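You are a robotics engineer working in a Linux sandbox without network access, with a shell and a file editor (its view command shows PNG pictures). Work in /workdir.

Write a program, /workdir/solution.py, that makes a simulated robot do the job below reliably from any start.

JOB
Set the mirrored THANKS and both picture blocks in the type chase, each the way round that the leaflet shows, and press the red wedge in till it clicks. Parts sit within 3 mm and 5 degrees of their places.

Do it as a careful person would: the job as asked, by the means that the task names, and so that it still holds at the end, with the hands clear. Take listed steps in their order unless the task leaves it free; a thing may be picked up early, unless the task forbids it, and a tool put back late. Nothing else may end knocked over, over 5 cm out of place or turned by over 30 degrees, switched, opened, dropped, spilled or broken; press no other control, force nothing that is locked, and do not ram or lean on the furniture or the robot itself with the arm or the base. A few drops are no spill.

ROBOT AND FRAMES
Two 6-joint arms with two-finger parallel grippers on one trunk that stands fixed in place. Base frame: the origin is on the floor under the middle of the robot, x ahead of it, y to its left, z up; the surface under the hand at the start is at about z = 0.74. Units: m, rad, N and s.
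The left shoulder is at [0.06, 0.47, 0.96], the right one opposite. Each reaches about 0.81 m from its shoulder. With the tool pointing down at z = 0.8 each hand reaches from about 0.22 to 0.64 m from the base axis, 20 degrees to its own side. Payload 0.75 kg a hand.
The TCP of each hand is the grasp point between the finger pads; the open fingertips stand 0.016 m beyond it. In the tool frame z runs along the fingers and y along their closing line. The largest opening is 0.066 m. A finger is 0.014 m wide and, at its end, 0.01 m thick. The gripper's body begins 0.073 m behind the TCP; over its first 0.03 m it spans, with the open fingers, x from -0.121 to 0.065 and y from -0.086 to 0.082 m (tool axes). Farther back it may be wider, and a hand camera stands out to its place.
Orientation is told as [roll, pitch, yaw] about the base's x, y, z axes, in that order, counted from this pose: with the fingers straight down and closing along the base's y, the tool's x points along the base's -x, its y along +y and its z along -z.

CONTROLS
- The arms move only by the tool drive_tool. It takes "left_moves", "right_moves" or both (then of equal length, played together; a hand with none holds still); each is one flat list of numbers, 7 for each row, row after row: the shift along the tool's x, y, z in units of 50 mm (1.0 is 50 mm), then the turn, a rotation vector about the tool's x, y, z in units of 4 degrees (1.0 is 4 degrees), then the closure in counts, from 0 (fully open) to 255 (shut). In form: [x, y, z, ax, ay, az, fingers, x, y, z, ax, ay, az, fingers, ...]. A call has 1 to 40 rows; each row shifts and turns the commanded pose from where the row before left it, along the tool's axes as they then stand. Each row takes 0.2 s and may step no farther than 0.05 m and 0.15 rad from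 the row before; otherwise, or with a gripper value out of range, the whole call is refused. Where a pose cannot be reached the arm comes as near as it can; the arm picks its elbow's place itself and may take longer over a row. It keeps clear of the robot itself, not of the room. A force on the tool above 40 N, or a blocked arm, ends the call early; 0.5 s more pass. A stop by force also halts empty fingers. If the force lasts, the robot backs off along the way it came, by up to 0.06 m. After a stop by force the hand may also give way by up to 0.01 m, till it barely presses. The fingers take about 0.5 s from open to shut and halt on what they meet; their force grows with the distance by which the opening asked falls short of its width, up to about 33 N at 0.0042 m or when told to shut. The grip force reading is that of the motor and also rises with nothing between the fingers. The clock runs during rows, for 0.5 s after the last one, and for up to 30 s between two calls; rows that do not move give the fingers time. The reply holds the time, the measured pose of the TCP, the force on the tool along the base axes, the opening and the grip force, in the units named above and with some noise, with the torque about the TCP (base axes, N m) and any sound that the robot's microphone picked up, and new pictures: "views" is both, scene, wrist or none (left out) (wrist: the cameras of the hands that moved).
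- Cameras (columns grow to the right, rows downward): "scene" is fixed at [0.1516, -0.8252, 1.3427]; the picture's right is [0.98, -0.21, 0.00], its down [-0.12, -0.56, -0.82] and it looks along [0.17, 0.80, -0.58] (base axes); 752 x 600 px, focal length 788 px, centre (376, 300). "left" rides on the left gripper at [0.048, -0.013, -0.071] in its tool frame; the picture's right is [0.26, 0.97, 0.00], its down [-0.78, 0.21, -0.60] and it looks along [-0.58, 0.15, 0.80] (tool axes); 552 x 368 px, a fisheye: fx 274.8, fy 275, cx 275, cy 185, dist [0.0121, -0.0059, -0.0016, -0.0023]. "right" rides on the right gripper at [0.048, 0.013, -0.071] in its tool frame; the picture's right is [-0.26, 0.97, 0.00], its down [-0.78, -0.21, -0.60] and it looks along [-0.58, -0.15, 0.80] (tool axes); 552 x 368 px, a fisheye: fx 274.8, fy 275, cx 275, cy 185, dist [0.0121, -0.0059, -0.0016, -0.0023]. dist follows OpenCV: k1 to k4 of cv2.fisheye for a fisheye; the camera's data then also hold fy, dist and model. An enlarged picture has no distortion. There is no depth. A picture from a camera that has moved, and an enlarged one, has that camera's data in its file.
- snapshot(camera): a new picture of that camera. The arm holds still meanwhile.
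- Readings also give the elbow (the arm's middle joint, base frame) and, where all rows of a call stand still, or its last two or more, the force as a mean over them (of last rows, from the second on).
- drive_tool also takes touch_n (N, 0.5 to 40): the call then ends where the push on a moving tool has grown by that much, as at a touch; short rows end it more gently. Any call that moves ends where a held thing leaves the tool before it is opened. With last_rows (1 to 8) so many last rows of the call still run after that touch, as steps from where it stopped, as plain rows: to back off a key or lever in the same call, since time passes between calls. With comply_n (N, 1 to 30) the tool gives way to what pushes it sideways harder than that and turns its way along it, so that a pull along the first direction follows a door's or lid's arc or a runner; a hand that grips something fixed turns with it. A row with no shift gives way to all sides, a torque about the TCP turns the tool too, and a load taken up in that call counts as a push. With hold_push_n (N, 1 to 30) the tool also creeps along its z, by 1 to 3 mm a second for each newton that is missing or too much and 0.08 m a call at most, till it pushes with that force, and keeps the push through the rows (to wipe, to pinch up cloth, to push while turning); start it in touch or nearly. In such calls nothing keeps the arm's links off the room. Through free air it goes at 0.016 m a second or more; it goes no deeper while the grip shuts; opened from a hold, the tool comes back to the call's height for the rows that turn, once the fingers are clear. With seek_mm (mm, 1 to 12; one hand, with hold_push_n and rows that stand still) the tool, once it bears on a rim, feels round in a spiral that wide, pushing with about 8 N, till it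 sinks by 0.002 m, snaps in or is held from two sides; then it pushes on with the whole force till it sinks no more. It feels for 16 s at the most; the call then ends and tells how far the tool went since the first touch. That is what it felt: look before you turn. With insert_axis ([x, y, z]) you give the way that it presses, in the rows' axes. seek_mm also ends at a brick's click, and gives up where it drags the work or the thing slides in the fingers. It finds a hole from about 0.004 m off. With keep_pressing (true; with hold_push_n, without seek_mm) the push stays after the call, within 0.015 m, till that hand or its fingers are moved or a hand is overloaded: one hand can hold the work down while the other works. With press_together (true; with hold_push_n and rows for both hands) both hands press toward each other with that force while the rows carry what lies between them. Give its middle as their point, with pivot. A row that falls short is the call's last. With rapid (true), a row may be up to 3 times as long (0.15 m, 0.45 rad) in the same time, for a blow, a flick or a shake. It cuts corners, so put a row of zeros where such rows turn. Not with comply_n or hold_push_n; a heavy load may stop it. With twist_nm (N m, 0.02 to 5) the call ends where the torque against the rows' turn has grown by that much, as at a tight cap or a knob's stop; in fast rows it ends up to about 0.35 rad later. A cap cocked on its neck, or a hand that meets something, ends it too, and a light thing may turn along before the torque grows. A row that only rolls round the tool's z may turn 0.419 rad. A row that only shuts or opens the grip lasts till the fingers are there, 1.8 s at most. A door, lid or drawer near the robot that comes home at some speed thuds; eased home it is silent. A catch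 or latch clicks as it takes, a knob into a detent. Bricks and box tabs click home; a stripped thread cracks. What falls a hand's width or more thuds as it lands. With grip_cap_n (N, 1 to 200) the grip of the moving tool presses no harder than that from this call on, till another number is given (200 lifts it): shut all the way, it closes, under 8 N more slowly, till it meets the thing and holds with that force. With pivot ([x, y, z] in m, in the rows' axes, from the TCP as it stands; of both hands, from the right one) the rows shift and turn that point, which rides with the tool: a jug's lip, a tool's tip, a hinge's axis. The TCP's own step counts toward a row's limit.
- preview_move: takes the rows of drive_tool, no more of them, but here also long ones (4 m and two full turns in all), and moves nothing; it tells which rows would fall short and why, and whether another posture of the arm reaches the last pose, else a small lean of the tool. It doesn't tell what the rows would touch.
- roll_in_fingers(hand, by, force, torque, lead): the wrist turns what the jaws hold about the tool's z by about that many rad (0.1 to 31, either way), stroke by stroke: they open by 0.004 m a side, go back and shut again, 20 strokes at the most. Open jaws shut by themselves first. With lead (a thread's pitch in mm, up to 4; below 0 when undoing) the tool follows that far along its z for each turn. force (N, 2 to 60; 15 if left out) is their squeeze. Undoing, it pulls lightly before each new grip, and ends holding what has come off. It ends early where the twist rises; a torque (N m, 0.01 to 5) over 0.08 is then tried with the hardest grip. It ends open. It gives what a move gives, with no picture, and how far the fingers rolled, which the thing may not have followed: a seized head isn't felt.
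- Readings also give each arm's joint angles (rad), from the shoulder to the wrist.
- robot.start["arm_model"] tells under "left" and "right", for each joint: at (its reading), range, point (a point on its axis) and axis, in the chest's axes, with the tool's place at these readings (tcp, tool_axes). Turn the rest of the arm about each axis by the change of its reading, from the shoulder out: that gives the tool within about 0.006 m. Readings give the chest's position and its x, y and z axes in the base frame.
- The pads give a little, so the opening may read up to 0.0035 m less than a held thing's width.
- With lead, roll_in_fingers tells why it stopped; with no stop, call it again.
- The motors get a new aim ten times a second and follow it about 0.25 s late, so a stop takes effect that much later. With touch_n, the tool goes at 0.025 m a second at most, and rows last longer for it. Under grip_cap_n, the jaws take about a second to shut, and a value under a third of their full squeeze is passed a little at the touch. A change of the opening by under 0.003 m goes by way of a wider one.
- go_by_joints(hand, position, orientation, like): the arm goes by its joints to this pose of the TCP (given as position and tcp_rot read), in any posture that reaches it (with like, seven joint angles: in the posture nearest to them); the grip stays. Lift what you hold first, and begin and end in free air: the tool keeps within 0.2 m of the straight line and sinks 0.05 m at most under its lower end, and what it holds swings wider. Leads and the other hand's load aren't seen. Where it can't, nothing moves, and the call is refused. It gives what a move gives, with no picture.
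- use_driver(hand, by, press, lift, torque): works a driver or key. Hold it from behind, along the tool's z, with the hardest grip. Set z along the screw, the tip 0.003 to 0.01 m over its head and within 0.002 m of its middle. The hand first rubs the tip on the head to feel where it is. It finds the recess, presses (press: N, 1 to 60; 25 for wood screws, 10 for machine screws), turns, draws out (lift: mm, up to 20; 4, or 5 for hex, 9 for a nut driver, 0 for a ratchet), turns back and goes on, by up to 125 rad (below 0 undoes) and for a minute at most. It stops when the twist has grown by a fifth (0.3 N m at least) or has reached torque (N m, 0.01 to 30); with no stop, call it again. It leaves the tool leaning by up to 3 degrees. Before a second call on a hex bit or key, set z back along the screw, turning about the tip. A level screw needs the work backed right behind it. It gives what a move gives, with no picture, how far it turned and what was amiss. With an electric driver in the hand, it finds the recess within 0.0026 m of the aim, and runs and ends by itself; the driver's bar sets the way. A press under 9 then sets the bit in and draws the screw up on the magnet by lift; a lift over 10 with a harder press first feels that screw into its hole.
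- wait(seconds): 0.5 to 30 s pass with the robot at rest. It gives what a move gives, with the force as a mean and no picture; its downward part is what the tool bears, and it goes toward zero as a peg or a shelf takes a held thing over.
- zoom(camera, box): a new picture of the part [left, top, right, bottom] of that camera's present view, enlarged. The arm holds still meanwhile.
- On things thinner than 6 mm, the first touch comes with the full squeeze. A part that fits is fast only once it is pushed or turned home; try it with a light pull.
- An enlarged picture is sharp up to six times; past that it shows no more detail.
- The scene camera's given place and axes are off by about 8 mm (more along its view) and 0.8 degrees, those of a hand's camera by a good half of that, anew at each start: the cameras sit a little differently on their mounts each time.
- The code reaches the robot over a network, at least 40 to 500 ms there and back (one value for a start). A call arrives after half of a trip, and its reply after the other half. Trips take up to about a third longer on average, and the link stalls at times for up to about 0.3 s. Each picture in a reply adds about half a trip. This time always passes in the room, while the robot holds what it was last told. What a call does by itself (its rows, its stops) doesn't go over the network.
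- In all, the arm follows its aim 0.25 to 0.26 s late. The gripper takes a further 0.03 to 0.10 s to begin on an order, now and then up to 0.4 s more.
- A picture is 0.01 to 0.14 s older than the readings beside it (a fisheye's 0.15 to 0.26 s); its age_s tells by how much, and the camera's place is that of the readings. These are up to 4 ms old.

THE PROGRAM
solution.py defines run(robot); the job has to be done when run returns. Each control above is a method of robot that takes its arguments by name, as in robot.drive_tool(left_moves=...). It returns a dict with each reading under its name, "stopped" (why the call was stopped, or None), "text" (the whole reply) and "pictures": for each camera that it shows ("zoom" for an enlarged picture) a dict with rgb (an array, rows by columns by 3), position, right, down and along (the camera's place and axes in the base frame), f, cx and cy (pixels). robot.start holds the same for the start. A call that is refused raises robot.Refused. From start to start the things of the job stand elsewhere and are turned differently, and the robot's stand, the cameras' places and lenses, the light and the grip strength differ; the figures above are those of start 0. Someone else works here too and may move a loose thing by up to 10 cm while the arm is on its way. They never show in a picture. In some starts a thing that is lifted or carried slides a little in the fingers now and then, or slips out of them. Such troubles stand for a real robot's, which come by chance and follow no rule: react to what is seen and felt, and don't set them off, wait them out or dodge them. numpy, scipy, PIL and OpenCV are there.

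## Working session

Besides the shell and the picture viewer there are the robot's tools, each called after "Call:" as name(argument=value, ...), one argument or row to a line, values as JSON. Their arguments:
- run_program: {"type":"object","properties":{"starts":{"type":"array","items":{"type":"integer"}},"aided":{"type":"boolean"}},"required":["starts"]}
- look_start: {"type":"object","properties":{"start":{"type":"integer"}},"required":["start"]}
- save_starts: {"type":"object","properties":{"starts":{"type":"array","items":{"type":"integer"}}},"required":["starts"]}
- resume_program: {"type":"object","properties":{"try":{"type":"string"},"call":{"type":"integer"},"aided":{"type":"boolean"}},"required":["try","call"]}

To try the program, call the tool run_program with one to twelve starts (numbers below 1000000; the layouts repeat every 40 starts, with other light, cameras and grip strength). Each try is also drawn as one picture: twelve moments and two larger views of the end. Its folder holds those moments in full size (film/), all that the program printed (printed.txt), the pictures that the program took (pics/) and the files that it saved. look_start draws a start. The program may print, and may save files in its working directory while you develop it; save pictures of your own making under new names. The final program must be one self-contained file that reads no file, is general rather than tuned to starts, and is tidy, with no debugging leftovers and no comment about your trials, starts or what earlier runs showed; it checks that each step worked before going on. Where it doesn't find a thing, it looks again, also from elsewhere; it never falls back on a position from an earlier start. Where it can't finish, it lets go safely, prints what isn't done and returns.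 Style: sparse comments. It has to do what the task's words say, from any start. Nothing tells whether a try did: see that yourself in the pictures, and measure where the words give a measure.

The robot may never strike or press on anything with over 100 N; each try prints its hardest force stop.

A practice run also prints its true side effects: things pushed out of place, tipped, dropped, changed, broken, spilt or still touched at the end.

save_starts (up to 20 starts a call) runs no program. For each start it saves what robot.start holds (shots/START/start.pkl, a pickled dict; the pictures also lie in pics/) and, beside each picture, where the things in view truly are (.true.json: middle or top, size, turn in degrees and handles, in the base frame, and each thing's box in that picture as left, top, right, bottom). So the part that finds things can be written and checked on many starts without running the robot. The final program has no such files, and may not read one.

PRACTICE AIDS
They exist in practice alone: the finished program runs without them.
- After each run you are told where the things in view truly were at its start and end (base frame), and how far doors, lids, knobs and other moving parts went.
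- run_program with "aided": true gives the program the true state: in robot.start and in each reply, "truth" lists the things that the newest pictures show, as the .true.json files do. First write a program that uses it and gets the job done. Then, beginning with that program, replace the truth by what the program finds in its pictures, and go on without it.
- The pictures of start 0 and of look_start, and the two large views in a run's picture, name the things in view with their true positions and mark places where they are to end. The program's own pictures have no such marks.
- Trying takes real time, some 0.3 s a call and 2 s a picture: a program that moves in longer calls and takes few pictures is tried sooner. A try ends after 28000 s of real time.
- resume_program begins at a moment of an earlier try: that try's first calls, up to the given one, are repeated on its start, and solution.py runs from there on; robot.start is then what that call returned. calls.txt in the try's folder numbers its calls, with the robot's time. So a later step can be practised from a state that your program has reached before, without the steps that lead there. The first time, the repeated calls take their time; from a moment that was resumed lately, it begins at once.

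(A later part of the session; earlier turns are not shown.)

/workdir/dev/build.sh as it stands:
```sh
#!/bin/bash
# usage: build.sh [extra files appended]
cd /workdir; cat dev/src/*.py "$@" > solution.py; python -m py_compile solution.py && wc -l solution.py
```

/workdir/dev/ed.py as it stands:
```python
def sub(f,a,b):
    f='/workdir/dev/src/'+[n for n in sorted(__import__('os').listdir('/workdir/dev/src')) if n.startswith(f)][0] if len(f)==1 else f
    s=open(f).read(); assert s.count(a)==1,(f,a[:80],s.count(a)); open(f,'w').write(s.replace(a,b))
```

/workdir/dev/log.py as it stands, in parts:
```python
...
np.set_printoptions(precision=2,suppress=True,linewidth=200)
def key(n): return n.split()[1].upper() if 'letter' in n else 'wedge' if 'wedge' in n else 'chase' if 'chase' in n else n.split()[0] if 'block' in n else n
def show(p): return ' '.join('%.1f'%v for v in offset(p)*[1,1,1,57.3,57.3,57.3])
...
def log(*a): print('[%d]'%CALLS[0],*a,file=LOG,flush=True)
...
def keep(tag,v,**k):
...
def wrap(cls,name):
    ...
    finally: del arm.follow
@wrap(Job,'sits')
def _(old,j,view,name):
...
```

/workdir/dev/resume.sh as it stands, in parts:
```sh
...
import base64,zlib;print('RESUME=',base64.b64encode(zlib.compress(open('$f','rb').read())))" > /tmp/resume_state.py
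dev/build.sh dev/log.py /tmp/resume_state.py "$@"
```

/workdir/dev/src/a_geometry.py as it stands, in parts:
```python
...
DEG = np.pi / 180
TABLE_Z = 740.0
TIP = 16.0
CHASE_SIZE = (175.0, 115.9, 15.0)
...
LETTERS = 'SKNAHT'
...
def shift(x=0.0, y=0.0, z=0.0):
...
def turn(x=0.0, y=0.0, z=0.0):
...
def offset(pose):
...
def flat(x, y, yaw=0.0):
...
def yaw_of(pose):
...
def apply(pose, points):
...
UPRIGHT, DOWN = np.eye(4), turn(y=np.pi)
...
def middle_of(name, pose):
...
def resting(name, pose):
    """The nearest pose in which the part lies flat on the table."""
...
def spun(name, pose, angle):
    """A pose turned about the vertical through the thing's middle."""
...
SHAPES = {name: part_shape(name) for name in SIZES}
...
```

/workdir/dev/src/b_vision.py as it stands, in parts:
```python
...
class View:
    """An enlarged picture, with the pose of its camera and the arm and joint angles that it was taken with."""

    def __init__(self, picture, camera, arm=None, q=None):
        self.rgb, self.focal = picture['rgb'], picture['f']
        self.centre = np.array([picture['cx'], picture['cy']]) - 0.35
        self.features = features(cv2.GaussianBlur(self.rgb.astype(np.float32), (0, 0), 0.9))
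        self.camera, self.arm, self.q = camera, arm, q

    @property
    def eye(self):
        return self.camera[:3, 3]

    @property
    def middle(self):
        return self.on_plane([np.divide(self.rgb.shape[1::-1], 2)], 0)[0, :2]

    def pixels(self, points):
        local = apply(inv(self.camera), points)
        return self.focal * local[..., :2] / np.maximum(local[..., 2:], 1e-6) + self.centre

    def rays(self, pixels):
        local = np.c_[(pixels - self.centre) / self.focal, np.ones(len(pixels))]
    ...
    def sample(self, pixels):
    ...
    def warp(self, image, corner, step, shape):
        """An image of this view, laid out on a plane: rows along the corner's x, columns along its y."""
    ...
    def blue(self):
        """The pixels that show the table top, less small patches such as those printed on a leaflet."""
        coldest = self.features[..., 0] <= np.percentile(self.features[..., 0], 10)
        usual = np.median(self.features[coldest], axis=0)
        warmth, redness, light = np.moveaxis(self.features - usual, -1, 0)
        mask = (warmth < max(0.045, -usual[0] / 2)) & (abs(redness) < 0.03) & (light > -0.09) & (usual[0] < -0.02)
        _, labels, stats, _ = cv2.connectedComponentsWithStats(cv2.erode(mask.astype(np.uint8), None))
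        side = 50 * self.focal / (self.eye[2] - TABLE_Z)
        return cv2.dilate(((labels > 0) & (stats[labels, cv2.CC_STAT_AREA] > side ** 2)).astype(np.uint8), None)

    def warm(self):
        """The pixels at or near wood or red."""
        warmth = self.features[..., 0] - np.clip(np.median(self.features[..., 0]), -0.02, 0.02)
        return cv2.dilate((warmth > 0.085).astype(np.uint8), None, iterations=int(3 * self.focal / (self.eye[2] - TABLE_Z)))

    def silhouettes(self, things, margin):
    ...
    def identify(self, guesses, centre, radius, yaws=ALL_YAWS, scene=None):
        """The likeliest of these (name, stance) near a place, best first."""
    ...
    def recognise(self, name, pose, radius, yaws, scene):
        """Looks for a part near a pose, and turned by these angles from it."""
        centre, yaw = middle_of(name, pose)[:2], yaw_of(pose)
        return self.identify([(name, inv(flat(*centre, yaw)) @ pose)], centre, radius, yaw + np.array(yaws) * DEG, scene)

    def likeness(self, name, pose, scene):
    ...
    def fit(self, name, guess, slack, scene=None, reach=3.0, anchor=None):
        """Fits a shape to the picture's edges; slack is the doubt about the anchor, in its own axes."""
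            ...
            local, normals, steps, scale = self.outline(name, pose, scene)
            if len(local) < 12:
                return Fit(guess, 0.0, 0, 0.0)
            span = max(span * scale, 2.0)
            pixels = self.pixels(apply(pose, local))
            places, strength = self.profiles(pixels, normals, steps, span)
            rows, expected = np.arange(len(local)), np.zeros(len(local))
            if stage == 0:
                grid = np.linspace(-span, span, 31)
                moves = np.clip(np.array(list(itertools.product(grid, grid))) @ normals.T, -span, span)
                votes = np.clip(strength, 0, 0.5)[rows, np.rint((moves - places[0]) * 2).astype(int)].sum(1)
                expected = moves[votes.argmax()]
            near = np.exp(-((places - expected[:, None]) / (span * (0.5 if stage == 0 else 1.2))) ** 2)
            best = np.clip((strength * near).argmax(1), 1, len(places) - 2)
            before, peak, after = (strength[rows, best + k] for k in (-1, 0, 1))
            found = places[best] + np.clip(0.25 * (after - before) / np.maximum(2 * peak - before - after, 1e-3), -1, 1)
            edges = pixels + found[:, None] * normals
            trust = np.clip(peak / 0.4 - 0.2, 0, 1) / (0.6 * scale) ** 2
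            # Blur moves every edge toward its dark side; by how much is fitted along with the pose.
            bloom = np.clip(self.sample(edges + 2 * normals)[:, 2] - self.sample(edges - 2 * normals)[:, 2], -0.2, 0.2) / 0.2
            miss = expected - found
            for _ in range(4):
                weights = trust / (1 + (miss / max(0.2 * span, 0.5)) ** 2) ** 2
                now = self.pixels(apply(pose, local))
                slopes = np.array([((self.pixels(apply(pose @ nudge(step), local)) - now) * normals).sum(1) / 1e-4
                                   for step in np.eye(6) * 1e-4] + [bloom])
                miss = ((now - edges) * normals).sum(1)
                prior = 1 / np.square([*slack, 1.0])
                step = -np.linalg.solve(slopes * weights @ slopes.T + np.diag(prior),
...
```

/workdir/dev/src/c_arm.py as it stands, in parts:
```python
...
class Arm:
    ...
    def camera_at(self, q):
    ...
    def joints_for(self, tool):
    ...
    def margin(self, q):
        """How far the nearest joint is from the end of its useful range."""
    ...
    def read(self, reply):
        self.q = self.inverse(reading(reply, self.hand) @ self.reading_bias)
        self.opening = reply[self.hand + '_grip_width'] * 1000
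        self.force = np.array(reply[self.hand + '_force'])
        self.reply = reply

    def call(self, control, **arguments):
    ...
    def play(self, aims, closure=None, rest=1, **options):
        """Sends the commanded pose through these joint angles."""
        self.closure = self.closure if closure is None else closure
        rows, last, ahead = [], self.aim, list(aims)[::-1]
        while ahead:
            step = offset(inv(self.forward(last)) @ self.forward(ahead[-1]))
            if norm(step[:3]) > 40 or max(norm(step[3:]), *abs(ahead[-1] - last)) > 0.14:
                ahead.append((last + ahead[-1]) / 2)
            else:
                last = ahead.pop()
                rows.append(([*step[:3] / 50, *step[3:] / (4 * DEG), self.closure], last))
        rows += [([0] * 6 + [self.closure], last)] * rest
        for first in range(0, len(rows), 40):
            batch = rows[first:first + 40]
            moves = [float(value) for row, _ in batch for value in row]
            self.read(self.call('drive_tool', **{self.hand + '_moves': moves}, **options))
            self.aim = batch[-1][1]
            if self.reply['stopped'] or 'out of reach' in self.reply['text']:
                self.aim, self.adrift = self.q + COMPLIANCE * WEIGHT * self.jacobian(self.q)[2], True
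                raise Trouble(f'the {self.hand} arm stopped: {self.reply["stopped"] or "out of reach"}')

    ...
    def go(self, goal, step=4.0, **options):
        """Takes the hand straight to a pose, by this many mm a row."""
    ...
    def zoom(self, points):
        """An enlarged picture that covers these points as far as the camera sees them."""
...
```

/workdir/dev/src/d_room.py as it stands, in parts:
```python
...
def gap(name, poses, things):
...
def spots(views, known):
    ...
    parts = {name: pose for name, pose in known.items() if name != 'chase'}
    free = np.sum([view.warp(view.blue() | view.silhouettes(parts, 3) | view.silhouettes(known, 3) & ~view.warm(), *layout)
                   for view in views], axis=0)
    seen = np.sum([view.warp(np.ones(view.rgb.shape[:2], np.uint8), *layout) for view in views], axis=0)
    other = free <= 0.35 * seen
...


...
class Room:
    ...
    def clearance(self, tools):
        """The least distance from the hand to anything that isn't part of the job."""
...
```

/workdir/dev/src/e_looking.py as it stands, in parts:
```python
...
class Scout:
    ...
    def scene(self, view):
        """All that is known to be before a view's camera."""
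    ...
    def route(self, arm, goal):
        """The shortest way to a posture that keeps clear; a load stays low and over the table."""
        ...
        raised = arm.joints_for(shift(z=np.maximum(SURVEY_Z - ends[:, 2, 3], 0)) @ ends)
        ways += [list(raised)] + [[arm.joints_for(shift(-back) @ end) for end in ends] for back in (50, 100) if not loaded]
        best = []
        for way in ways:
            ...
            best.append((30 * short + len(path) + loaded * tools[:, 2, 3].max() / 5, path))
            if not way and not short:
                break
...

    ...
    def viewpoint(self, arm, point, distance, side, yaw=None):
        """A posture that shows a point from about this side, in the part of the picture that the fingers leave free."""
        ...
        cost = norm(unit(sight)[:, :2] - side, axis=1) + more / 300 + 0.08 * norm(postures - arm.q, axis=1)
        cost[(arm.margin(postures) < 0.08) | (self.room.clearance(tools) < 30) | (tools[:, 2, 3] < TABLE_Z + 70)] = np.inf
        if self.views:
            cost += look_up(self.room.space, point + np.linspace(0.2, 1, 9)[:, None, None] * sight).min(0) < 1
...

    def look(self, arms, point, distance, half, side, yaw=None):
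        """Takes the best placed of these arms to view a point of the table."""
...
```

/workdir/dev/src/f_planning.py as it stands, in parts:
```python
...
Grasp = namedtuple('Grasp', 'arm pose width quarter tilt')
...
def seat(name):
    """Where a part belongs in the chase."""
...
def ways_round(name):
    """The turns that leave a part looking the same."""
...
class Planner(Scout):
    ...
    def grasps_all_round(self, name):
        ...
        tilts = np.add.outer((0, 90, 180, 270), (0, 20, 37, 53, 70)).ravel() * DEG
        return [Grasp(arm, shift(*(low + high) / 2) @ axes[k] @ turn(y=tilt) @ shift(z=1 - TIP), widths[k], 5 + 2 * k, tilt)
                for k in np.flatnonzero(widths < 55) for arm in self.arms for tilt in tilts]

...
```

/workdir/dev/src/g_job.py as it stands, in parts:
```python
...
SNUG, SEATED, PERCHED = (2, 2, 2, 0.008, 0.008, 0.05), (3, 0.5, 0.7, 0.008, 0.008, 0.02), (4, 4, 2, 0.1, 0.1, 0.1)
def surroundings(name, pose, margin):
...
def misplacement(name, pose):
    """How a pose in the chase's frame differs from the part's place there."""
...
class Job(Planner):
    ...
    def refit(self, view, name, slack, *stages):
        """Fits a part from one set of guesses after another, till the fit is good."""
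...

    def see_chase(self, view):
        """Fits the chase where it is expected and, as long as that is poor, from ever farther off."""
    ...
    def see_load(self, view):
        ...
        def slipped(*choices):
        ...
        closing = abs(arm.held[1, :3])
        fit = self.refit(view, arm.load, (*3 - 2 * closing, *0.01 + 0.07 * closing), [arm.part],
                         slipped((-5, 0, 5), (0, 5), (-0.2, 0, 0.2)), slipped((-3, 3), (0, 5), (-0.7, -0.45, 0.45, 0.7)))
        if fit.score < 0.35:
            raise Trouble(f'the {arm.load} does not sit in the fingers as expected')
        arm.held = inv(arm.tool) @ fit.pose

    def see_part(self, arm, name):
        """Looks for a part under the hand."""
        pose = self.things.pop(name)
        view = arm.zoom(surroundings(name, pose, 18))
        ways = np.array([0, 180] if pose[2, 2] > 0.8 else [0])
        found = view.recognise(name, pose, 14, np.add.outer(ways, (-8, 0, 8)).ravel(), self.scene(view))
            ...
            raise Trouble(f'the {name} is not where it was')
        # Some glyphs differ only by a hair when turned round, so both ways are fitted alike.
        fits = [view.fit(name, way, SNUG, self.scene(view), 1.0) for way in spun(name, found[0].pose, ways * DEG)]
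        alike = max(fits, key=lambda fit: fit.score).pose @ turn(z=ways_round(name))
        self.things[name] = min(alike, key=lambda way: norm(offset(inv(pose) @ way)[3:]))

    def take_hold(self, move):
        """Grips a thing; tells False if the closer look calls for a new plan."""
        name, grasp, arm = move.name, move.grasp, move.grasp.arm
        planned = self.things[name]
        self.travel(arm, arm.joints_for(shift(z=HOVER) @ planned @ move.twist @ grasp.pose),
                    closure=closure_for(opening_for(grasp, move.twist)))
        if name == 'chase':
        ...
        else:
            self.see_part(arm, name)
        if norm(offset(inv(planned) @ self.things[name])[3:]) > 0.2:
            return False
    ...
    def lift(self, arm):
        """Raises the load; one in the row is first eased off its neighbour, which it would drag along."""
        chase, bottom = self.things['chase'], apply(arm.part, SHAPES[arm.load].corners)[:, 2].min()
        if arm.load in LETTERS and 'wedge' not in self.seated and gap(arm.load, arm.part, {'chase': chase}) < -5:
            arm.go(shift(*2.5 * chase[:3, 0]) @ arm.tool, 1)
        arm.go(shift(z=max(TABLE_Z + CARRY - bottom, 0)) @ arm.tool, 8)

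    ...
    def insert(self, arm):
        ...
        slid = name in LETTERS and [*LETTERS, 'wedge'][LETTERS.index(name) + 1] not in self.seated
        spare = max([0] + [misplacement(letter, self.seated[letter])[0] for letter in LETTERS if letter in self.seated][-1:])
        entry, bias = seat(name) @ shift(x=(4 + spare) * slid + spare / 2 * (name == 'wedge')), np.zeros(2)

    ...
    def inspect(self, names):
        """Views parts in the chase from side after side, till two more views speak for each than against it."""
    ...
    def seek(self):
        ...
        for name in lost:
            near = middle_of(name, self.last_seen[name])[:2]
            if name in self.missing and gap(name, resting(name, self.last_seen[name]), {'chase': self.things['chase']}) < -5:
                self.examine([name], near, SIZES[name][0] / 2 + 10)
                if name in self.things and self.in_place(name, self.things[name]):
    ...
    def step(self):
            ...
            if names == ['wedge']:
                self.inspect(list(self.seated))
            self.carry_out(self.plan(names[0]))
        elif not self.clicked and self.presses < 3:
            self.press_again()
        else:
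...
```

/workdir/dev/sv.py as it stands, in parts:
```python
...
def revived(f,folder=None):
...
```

View /workdir/runs/032_start22/film.png

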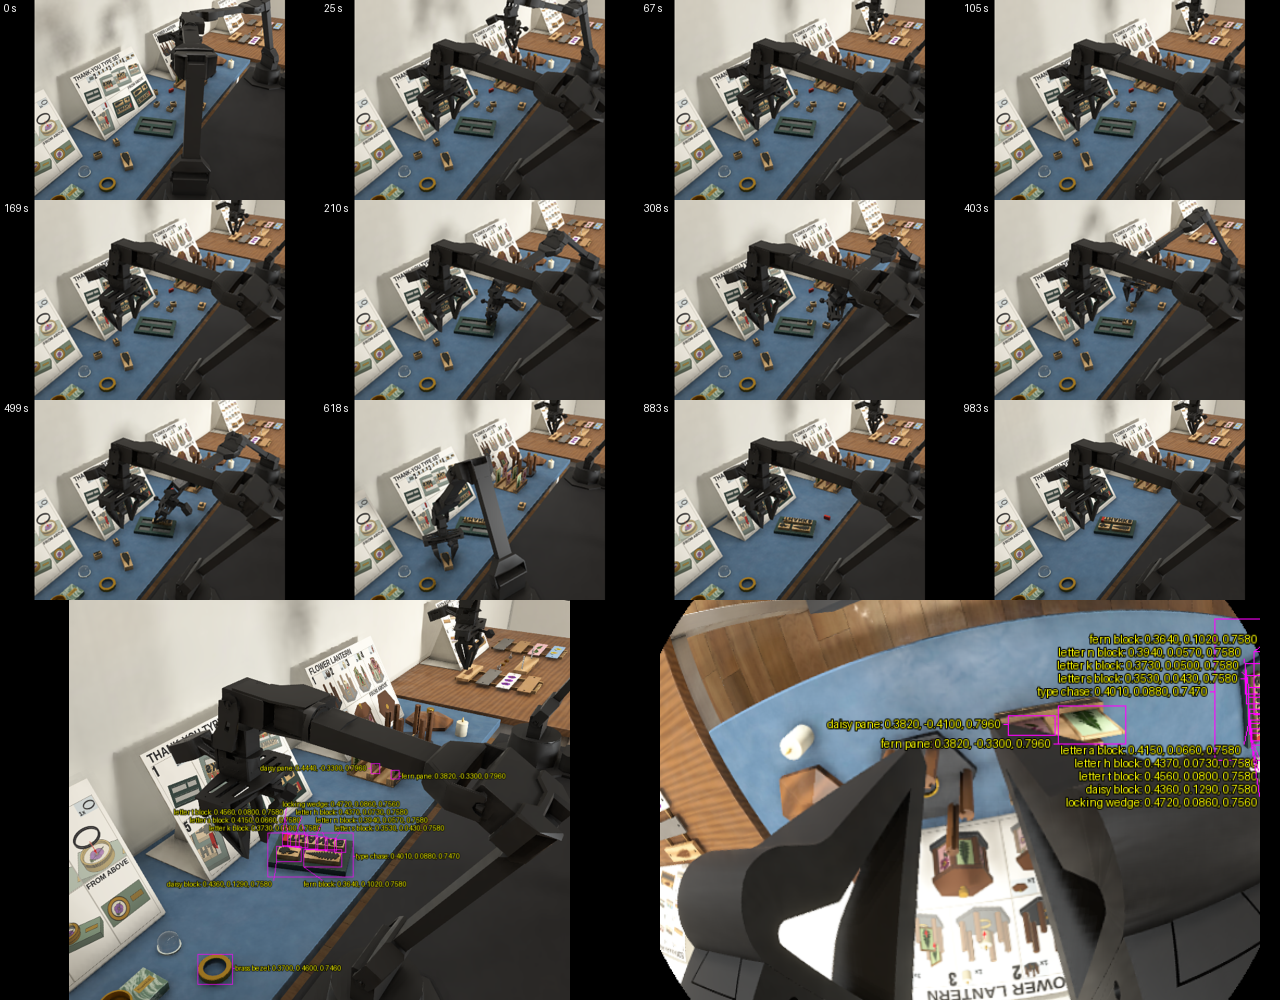

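```bash
cd /workdir && grep -n "'H'\|MOVE H" runs/032_start22/log.txt | cut -c1-200; ls runs/032_start22/d | grep H; cat dev/p10.py; cat dev/p9.py | head -60
```

```text
3:[59]   identify [414. -71.] [('N', 0.62, 88), ('N', 0.61, -92), ('H', 0.43, -92)] -2.2 0.4 -1.3 -0.0 0.2 0.0
5:[59]   identify [489. 266.] [('T', 0.62, 62), ('T', 0.4, -118), ('H', 0.04, 61)] 0.2 0.3 -1.0 0.2 -0.1 -0.0
8:[59]   identify [500. 369.] [('H', 0.56, -28), ('H', 0.56, 152), ('N', 0.45, -28)] 2.4 0.4 -1.8 -0.0 0.1 -0.0
10:[59]   identify [ 566. -181.] [('K', 0.71, -143), ('H', 0.23, 36), ('A', 0.18, -141)] -2.8 -1.1 -1.4 -0.1 -0.2 -0.0
50:[124]   identify [285.   9.] [('H', 0.1, -90)] -0.2 -0.4 1.8 0.0 0.1 -0.0
51:[124]   identify [285.   9.] [('H', 0.25, -91)] 0.8 0.6 0.7 0.1 0.2 0.0
52:[124]   identify [285.   9.] [('H', 0.17, -91)] 0.6 -1.0 1.7 0.1 0.0 0.0
120:[213] MOVE H 0.1 l q0 t0 from [502. 368.] cpu 141
121:[217]   identify [502. 368.] [('H', 0.76, -27), ('H', 0.75, 153)] -2.3 -1.0 0.1 -0.0 -0.0 -0.0
0217_id_H.pkl
0225_fit_H.pkl
0227_fit_H.pkl
0241_fit_H.pkl
0339_fit_H.pkl
0341_fit_H.pkl
0362_fit_H.pkl
0364_fit_H.pkl
0399_fit_H.pkl
0401_fit_H.pkl
exec(open('/workdir/dev/sv.py').read())
from multiprocessing import Pool
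import random; random.seed(0)
fs=[f for f in sorted(glob.glob('runs/0[23]*/d/*_id_*.pkl')) if f[5:8]>='029']
def one(f):
    o=opened_view(f); v=o['v']
    if 'guesses' not in o or len(o['guesses'])>1 or not o['scene']: return
    r=v.identify(o['guesses'],o['centre'],o['radius'],o['yaws'],o['scene'])
    return f[5:-4],best_quality(r),max([x[0] for x in o['found']],default=0),o['guesses'][0][1][2,2]
with Pool(2) as p: R=[r for r in p.map(one,fs,5) if r]
R=[r for r in R if r[3]>.9]
print(len(R),np.percentile([r[1:3] for r in R],[0,2,5,25,50,75,100],axis=0).T)
for r in sorted(R,key=lambda r:r[1])[:25]: print(r[0],'%.2f %.2f'%r[1:3])
for f in ('runs/031_start19/d/0139_id_K.pkl','runs/031_start20/d/0149_id_N.pkl','runs/031_start19/d/0141_id_K.pkl'):
    o=opened_view(f); t=time.process_time(); r=o['v'].identify([(n,UPRIGHT) for n in LETTERS],o['centre'],14,scene=o['scene']); print([(x.name,round(x.quality,2)) for x in r],time.process_time()-t)
exec(open('/workdir/dev/sv.py').read())
from multiprocessing import Pool
items=[]
for d in sorted(glob.glob('runs/0[23]*_start*')):
    if d[5:8]<'025': continue
    T={key(n):t for n,t in layout(int(d.split('start')[1])%40).items()}
    for f in sorted(glob.glob(d+'/d/*_id_H.pkl')):
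        if 'H' in T: items.append((f,truepose(T['H'])))
    for f in sorted(glob.glob(d+'/d/*_fit_H.pkl')): items.append((f,None))
def bar(v,pose,sc):
    # edges across the glyph's y: crossbar against the ends of the legs
    local,normals,steps,scale=v.outline('H',pose,sc)
    pixels=v.pixels(apply(pose,local))
    places,strength=v.profiles(pixels,normals,steps,0.8*scale)
    w=np.maximum(strength-0.5*strength.max(1,keepdims=True),0)+1e-9
    found=(w*places).sum(1)/w.sum(1)
    per=((v.pixels(apply(pose,local+(0,1,0)))-pixels)*normals).sum(1)
    across=abs(per)>.5*scale; y=local[:,1]; mm=found/np.where(across,per,1)
    g=[across&(abs(y-c)<.05) for c in (3.4,-3,12.5,-12.5)]
    if min(k.sum() for k in g)<2: return np.nan
    m=[np.median(mm[k]) for k in g]
    return (m[0]+m[1]-m[2]-m[3])/2+.2
def one(it):
    f,T=it; o=opened_view(f); v=o['v']; sc=o['scene']
    if T is None:
        p=o['fit'][0]@turn(z=np.pi*('031_start22' in f)); kind='seat' if tuple(o['slack'])==SEATED else 'load'
    else:
        if not o['found']: return
        p=o['found'][0][2]; kind='pick'
        if norm(p[:2,3]-T[:2,3])>15 or p[2,2]<.9 or abs(np.sin(yaw_of(inv(T)@p)))>.1: return
        if (inv(T)@p)[0,0]<0: p=p@turn(z=np.pi)
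    fits=[v.fit('H',p@turn(z=w),SNUG,sc,1.0) for w in (0,np.pi)]
    return f,kind,fits[0].score-fits[1].score,bar(v,fits[0].pose,sc),-bar(v,fits[1].pose,sc)
with Pool(2) as p: R=[r for r in p.map(one,items,10) if r]
for k in ('pick','load','seat'):
    a=np.array([r[2:] for r in R if r[1]==k]); print(k,len(a),'nan',np.isnan(a).sum(0),'wrong',(a<0).sum(0)); print(np.nanpercentile(a,[0,5,25,50,75,95,100],axis=0).T.round(3))
print([(r[0][5:24],*np.round(r[2:],3).tolist()) for r in R if r[1]=='pick' and not min(r[2:])>0.003])
```

```bash
cd /workdir && sed -i "s/('031_start22' in f)/('_start22' in f and f[5:8] in ('031','032'))/" dev/p9.py && time python dev/p9.py; python dev/c14.py 032_start22:0217_id_H 032_start22:0227_fit_H 032_start22:0241_fit_H 032_start22:0339_fit_H
```

```text
pick 58 nan [ 0 42 42] wrong [6 3 3]
[[-0.01 -0.01  0.01  0.02  0.02  0.04  0.04]
 [-0.03 -0.02  0.04  0.2   0.23  0.37  0.41]
 [-0.04 -0.02  0.04  0.18  0.23  0.37  0.4 ]]
load 116 nan [ 0 47 55] wrong [17 10 18]
[[-0.02 -0.01  0.01  0.01  0.02  0.04  0.1 ]
 [-0.21 -0.14  0.04  0.09  0.23  0.49  0.65]
 [-0.22 -0.15 -0.02  0.06  0.17  0.36  0.43]]
seat 210 nan [  0  97 101] wrong [76  5 17]
[[-0.11 -0.05 -0.01  0.01  0.03  0.07  0.2 ]
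 [-0.26  0.04  0.15  0.24  0.31  0.39  0.58]
 [-0.17 -0.07  0.08  0.17  0.23  0.31  0.39]]
[('026_start15/d/0199_', 0.001, 0.044, 0.044), ('026_start6/d/0163_i', -0.003, nan, nan), ('026_start6/d/0165_i', -0.005, nan, nan), ('026_start8/d/0209_i', -0.005, nan, nan), ('029_start5/d/0062_i', 0.002, nan, nan), ('030_start26/d/0189_', 0.002, nan, nan), ('030_start29/d/0215_', 0.003, nan, nan), ('031_start22/d/0191_', -0.008, -0.005, -0.007), ('031_start22/d/0193_', -0.008, -0.034, -0.035), ('031_start24/d/0191_', 0.001, 0.039, 0.041), ('032_start22/d/0217_', -0.009, -0.018, -0.017)]
real	0m52.098s
user	1m36.802s
sys	0m3.601s
```

View /workdir/v/m.png

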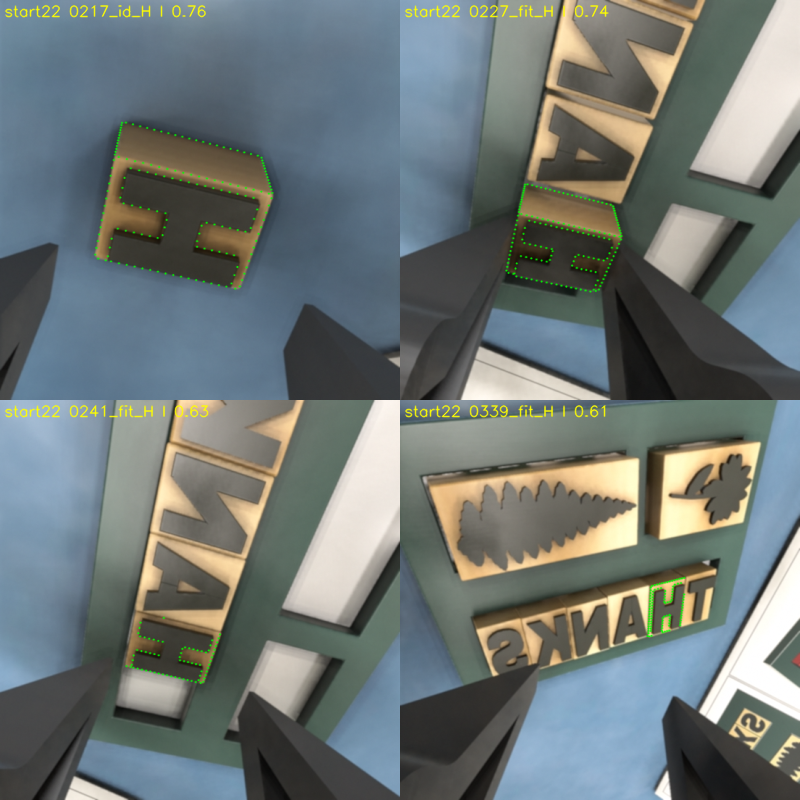

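```bash
cd /workdir && python - <<'E'
exec(open('dev/ed.py').read())
sub('g','''    def see_part(self, arm, name):
        """Looks for a part under the hand."""
        pose = self.things.pop(name)
        view = arm.zoom(surroundings(name, pose, 18))
        ways''','''    def see_part(self, view, name, alike):
        """Looks for a part near its place; of the turns that look alike, the nearest to the last is taken."""
        pose = self.things.pop(name)
        ways''')
sub('g','''        # Some glyphs differ only by a hair when turned round, so both ways are fitted alike.
        fits = [view.fit(name, way, SNUG, self.scene(view), 1.0) for way in spun(name, found[0].pose, ways * DEG)]
        alike = max(fits, key=lambda fit: fit.score).pose @ turn(z=ways_round(name))
        self.things[name] = min(alike, key=lambda way: norm(offset(inv(pose) @ way)[3:]))
''','''        fits = [view.fit(name, way, SNUG, self.scene(view), 1.0) for way in spun(name, found[0].pose, ways * DEG)]
        best = max(fits, key=lambda fit: fit.score).pose
        self.things[name] = min(best @ turn(z=alike), key=lambda way: norm(offset(inv(pose) @ way)[3:]))

    def see_way_up(self):
        """The H's bar is only a hair above its middle, which shows from straight above alone."""
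        view = self.look(self.arms, self.things['H'][:2, 3], 150, 35, (0, 0))
        if view:
            self.see_part(view, 'H', [0])
''')
sub('g','''            self.see_part(arm, name)
''','''            self.see_part(arm.zoom(surroundings(name, planned, 18)), name, ways_round(name))
''')
sub('g','''                self.inspect(list(self.seated))
''','''                self.inspect(list(self.seated))
            elif names[0] == 'H':
                self.see_way_up()
''')
E
grep -n "ways_round" dev/src/*.py
```

```text
dev/src/f_planning.py:34:def ways_round(name):
dev/src/f_planning.py:136:        twists = (twists @ turn(z=ways_round(name))[:, None]).reshape(-1, 4, 4)
dev/src/g_job.py:17:    return min((offset(inv(seat(name)) @ pose @ turn(z=way)) for way in ways_round(name)), key=lambda miss: norm(miss[3:]))
dev/src/g_job.py:114:            self.see_part(arm.zoom(surroundings(name, planned, 18)), name, ways_round(name))
```

```bash
cd /workdir && python - <<'E'
exec(open('dev/ed.py').read())
sub('g','''    def see_part(self, view, name, alike):
        """Looks for a part near its place; of the turns that look alike, the nearest to the last is taken."""
        pose = self.things.pop(name)
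        ways = np.array([0, 180] if pose[2, 2] > 0.8 else [0])
''','''    def see_part(self, view, name, either_way):
        """Looks for a part near its place, where it may also lie the other way round."""
        pose = self.things.pop(name)
        ways = np.array([0, 180] if either_way and pose[2, 2] > 0.8 else [0])
''')
sub('g','''        best = max(fits, key=lambda fit: fit.score).pose
        self.things[name] = min(best @ turn(z=alike), key=lambda way: norm(offset(inv(pose) @ way)[3:]))
''','''        self.things[name] = max(fits, key=lambda fit: fit.score).pose
''')
sub('g',"self.see_part(view, 'H', [0])","self.see_part(view, 'H', True)")
sub('g',"name, ways_round(name))\n","name, name not in ('H', 'N', 'wedge'))\n")
sub('g','''    return min((offset(inv(seat(name)) @ pose @ turn(z=way)) for way in ways_round(name)), key=lambda miss: norm(miss[3:]))
''','''    return min(map(offset, inv(seat(name)) @ pose @ turn(z=ways_round(name))), key=lambda miss: norm(miss[3:]))
''')
sub('g','''        fit = self.refit(view, arm.load, (*3 - 2 * closing, *0.01 + 0.07 * closing), [arm.part],
                         slipped((-5, 0, 5), (0, 5), (-0.2, 0, 0.2)), slipped((-3, 3), (0, 5), (-0.7, -0.45, 0.45, 0.7)))
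''','''        fit = self.refit(view, arm.load, (*3 - 2 * closing, *0.01 + 0.07 * closing), [arm.part],
                         slipped((-5, 0, 5), (0, 5), (-0.2, 0, 0.2)),
                         slipped((-3, 3), (0, 5), (-0.7, -0.45, 0.45, 0.7)))
''')
sub('g','''        spare = max([0] + [misplacement(letter, self.seated[letter])[0] for letter in LETTERS if letter in self.seated][-1:])
''','''        overruns = [misplacement(letter, self.seated[letter])[0] for letter in LETTERS if letter in self.seated]
        spare = max([0] + overruns[-1:])
''')
sub('g','''            near = middle_of(name, self.last_seen[name])[:2]
            if name in self.missing and gap(name, resting(name, self.last_seen[name]), {'chase': self.things['chase']}) < -5:
''','''            near = middle_of(name, self.last_seen[name])[:2]
            if name in self.missing and self.over_chase(name, self.last_seen[name]):
''')
sub('g','''        chase, bottom = self.things['chase'], apply(arm.part, SHAPES[arm.load].corners)[:, 2].min()
        if arm.load in LETTERS and 'wedge' not in self.seated and gap(arm.load, arm.part, {'chase': chase}) < -5:
            arm.go(shift(*2.5 * chase[:3, 0]) @ arm.tool, 1)
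''','''        bottom = apply(arm.part, SHAPES[arm.load].corners)[:, 2].min()
        if arm.load in LETTERS and 'wedge' not in self.seated and bottom < TABLE_Z + CHASE_SIZE[2]:
            if self.over_chase(arm.load, arm.part):
                arm.go(shift(*2.5 * self.things['chase'][:3, 0]) @ arm.tool, 1)
''')
sub('g','''    def see_chase(self, view):''','''    def over_chase(self, name, pose):
        return gap(name, resting(name, pose), {'chase': self.things['chase']}) < -5

    def see_chase(self, view):''')
sub('b','''        return cv2.dilate((warmth > 0.085).astype(np.uint8), None, iterations=int(3 * self.focal / (self.eye[2] - TABLE_Z)))
''','''        return cv2.dilate((warmth > 0.085).astype(np.uint8), None, iterations=int(3 * self.scale))
''')
sub('b','''        side = 50 * self.focal / (self.eye[2] - TABLE_Z)
        return cv2.dilate(((labels > 0) & (stats[labels, cv2.CC_STAT_AREA] > side ** 2)).astype(np.uint8), None)
''','''        large = stats[labels, cv2.CC_STAT_AREA] > (50 * self.scale) ** 2
        return cv2.dilate(((labels > 0) & large).astype(np.uint8), None)
''')
sub('b','''    @property
    def middle(self):''','''    @property
    def scale(self):
        return self.focal / (self.eye[2] - TABLE_Z)

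    @property
    def middle(self):''')
sub('b','''        return self.identify([(name, inv(flat(*centre, yaw)) @ pose)], centre, radius, yaw + np.array(yaws) * DEG, scene)
''','''        stance = inv(flat(*centre, yaw)) @ pose
        return self.identify([(name, stance)], centre, radius, yaw + np.array(yaws) * DEG, scene)
''')
sub('b','''            bloom = np.clip(self.sample(edges + 2 * normals)[:, 2] - self.sample(edges - 2 * normals)[:, 2], -0.2, 0.2) / 0.2
''','''            bloom = np.clip(5 * (self.sample(edges + 2 * normals) - self.sample(edges - 2 * normals))[:, 2], -1, 1)
''')
sub('b','''                grid = np.linspace(-span, span, 31)
                moves = np.clip(np.array(list(itertools.product(grid, grid))) @ normals.T, -span, span)
''','''                slides = list(itertools.product(np.linspace(-span, span, 31), repeat=2))
                moves = np.clip(slides @ normals.T, -span, span)
''')
sub('c','''        self.read(self.call(
            'go_by_joints', hand=self.hand, position=(pose[:3, 3] / 1000).tolist(), like=self.reply[self.hand + '_joint angles'],
            orientation=Rotation.from_matrix((pose @ DOWN)[:3, :3]).as_euler('xyz').tolist()))
''','''        self.read(self.call('go_by_joints', hand=self.hand, position=(pose[:3, 3] / 1000).tolist(),
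                            orientation=Rotation.from_matrix((pose @ DOWN)[:3, :3]).as_euler('xyz').tolist(),
                            like=self.reply[self.hand + '_joint angles']))
''')
sub('c','''        self.force = np.array(reply[self.hand + '_force'])
''','')
sub('d','''    free = np.sum([view.warp(view.blue() | view.silhouettes(parts, 3) | view.silhouettes(known, 3) & ~view.warm(), *layout)
                   for view in views], axis=0)
''','''    masks = [view.blue() | view.silhouettes(parts, 3) | view.silhouettes(known, 3) & ~view.warm() for view in views]
    free = np.sum([view.warp(mask, *layout) for view, mask in zip(views, masks)], axis=0)
''')
sub('e','''        ways += [list(raised)] + [[arm.joints_for(shift(-back) @ end) for end in ends] for back in (50, 100) if not loaded]
''','''        ways += [raised] + [arm.joints_for(shift(-back) @ ends) for back in (50, 100) if not loaded]
''')
sub('e','if not way and not short:','if not len(way) and not short:')
sub('e','''        cost[(arm.margin(postures) < 0.08) | (self.room.clearance(tools) < 30) | (tools[:, 2, 3] < TABLE_Z + 70)] = np.inf
''','''        cramped = (self.room.clearance(tools) < 30) | (tools[:, 2, 3] < TABLE_Z + 70)
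        cost[cramped | (arm.margin(postures) < 0.08)] = np.inf
''')
sub('f','''        return [Grasp(arm, shift(*(low + high) / 2) @ axes[k] @ turn(y=tilt) @ shift(z=1 - TIP), widths[k], 5 + 2 * k, tilt)
''','''        axes = shift(*(low + high) / 2) @ axes
        return [Grasp(arm, axes[k] @ turn(y=tilt) @ shift(z=1 - TIP), widths[k], 5 + 2 * k, tilt)
''')
s=open('dev/log.py').read()
s=s.replace("def key(n)","Arm.force=property(lambda a:np.array(a.reply[a.hand+'_force']))\ndef key(n)",1)
s=s.replace("@wrap(Job,'sits')","""@wrap(Job,'see_way_up')
def _(old,j):
    p=j.things['H']; look=j.look
    def spy(*a,**k):
        v=look(*a,**k); v and keep('up_H',v,name='H',guess=p,scene=j.scene(v)); return v
    j.look=spy
    try: old(j)
    finally: del j.look
    log('  WAYUP',round(yaw_of(p)/DEG),round(yaw_of(j.things['H'])/DEG))
@wrap(Job,'sits')""")
open('dev/log.py','w').write(s)
E
awk 'length>120{print FILENAME":"FNR": "length}' dev/src/*.py; dev/build.sh dev/log.py; cat dev/p3.py; cat dev/p1.py | head -40
```

```text
1793 solution.py
exec(open('/workdir/dev/sv.py').read())
from multiprocessing import Pool
def one(folder):
    try:
        j,T=restore(folder,Job,carve=False)
    except Exception as e: return folder+' skip '+repr(e)[:50]
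    if 'chase' not in j.things: return folder+' nochase'
    j.things={'chase':j.things['chase']}; j.room.carve(j.views,j.things)
    looks=[]; j.look=lambda *a,**k: looks.append(a[1]) and None
    Q={}; ti=j.take_in
    def spy(found):
        for o in found: Q.setdefault(o.name,[]).append(round(float(o.quality),2))
        ti(found)
    j.take_in=spy; t=time.process_time(); j.find_parts(j.views)
    rel=T['chase']@inv(j.things['chase']) if 'chase' in T else np.eye(4); out=[]
    for n in SIZES:
        if n not in j.things: out.append('MISSING '+n)
        elif n in T:
            d=min((offset(inv(T[n])@rel@j.things[n]@turn(z=w)) for w in ways_round(n)),key=lambda d:abs(d[5]))
            if norm(d[:2])>7 or abs(d[5])>.15: out.append('%s off %.0f %.0f'%(n,norm(d[:2]),d[5]/DEG))
    return '%s looks %d cpu %.0f %s'%(folder,len(looks),time.process_time()-t,out)+" "+" ".join("%s%s"%(n[0],sorted(Q.get(n,[]))[:-3:-1]) for n in SIZES)
fs=sorted(f[:-11] for a in sys.argv[1:] for f in glob.glob(f'runs/{a}*/survey.pkl'))
with Pool(2) as p:
    for x in p.imap(one,fs): print(x,flush=True)
exec(open('/workdir/dev/sv.py').read())
import sys,time
def sim(f,name,stance,xy,yaw,verbose=True):
    j=revived(f); j.things[name]=flat(*xy,yaw)@stances(name)[stance]
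    out=[]
    for k in range(7):
        t=time.process_time(); m=j.plan(name); g=m.grasp
        out.append('%.1f %s q%d t%d%s [%.0fs]'%(m.cost,g.arm.hand[0],g.quarter,round(g.tilt/DEG),' ->%d,%d up%s yaw%d'%(*m.to[:2,3],np.round(m.to[2,:3]).astype(int),yaw_of(m.to@inv(resting(name,m.to)))/DEG) if m.to is not None else '',time.process_time()-t))
        if m.to is None or m.cost==np.inf: break
        j.things[name]=m.to; j.stopovers.append((name,m.to[:2,3]))
    print(name,stance,xy,round(yaw/DEG),' | '.join(out),flush=True)
    return j
if __name__=='__main__':
    f='runs/029_start14/s/0142.pkl'
    j=revived(f); print({n:np.round(p[:2,3]) for n,p in j.things.items()}, j.seated.keys())
    for name,st in (('K',1),('K',3),('K',5),('N',5),('wedge',5),('wedge',1),('wedge',3)):
        sim(f,name,st,(380,-150),0.4)
```

```bash
cd /workdir && python dev/p3.py 032_start3 | cut -c1-150; python - <<'E'
exec(open('/workdir/dev/sv.py').read())
j=revived(sorted(glob.glob('runs/032_start22/s/*.pkl'))[5])
for a in j.arms:
    for g in (shift(260,-470*a.side,1070)@DOWN, shift(400,200*a.side,800)@DOWN):
        print(len(j.route(a,a.joints_for(g))))
    p=np.r_[j.things['H'][:2,3],750]
    c,q=j.viewpoint(a,p,150,(0,0)); print(c,a.camera_at(q)[:3,3]-p)
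print(j.over_chase('S',j.things['S']),j.over_chase('T',j.things['T']),misplacement('S',j.seated['S']))
E
```

```text
runs/032_start35 looks 0 cpu 44 ['H off 4 -180'] S[0.6, 0.55] K[0.55, 0.23] N[0.66, 0.65] A[0.67, 0.2] H[0.69, 0.68] T[0.75, 0.45] f[0.69] d[0.63, 0.1
runs/032_start36 looks 0 cpu 25 [] S[0.58, 0.54] K[0.61, 0.26] N[0.56, 0.56] A[0.58, 0.53] H[0.68, 0.68] T[0.67, 0.35] f[0.57] d[0.61, 0.54] w[0.55, 0
runs/032_start38 looks 0 cpu 27 ['H off 2 -180'] S[0.65, 0.61] K[0.7, 0.34] N[0.71, 0.71] A[0.73, 0.06] H[0.7, 0.7] T[0.71, 0.13] f[0.68] d[0.7, 0.22]
runs/032_start39 looks 12 cpu 33 ['MISSING S'] S[0.0, 0.0] K[0.67, 0.54] N[0.62, 0.59] A[0.58, 0.13] H[0.72, 0.71] T[0.73, 0.38] f[0.76, 0.54] d[0.71,
1
25
1.6164720120186007 [ -93.59 -232.76  206.46]
20
10
0.1946060190189133 [  8.61 -12.43 149.28]
True False [-0.45  0.3   0.8  -0.   -0.   -0.  ]
```

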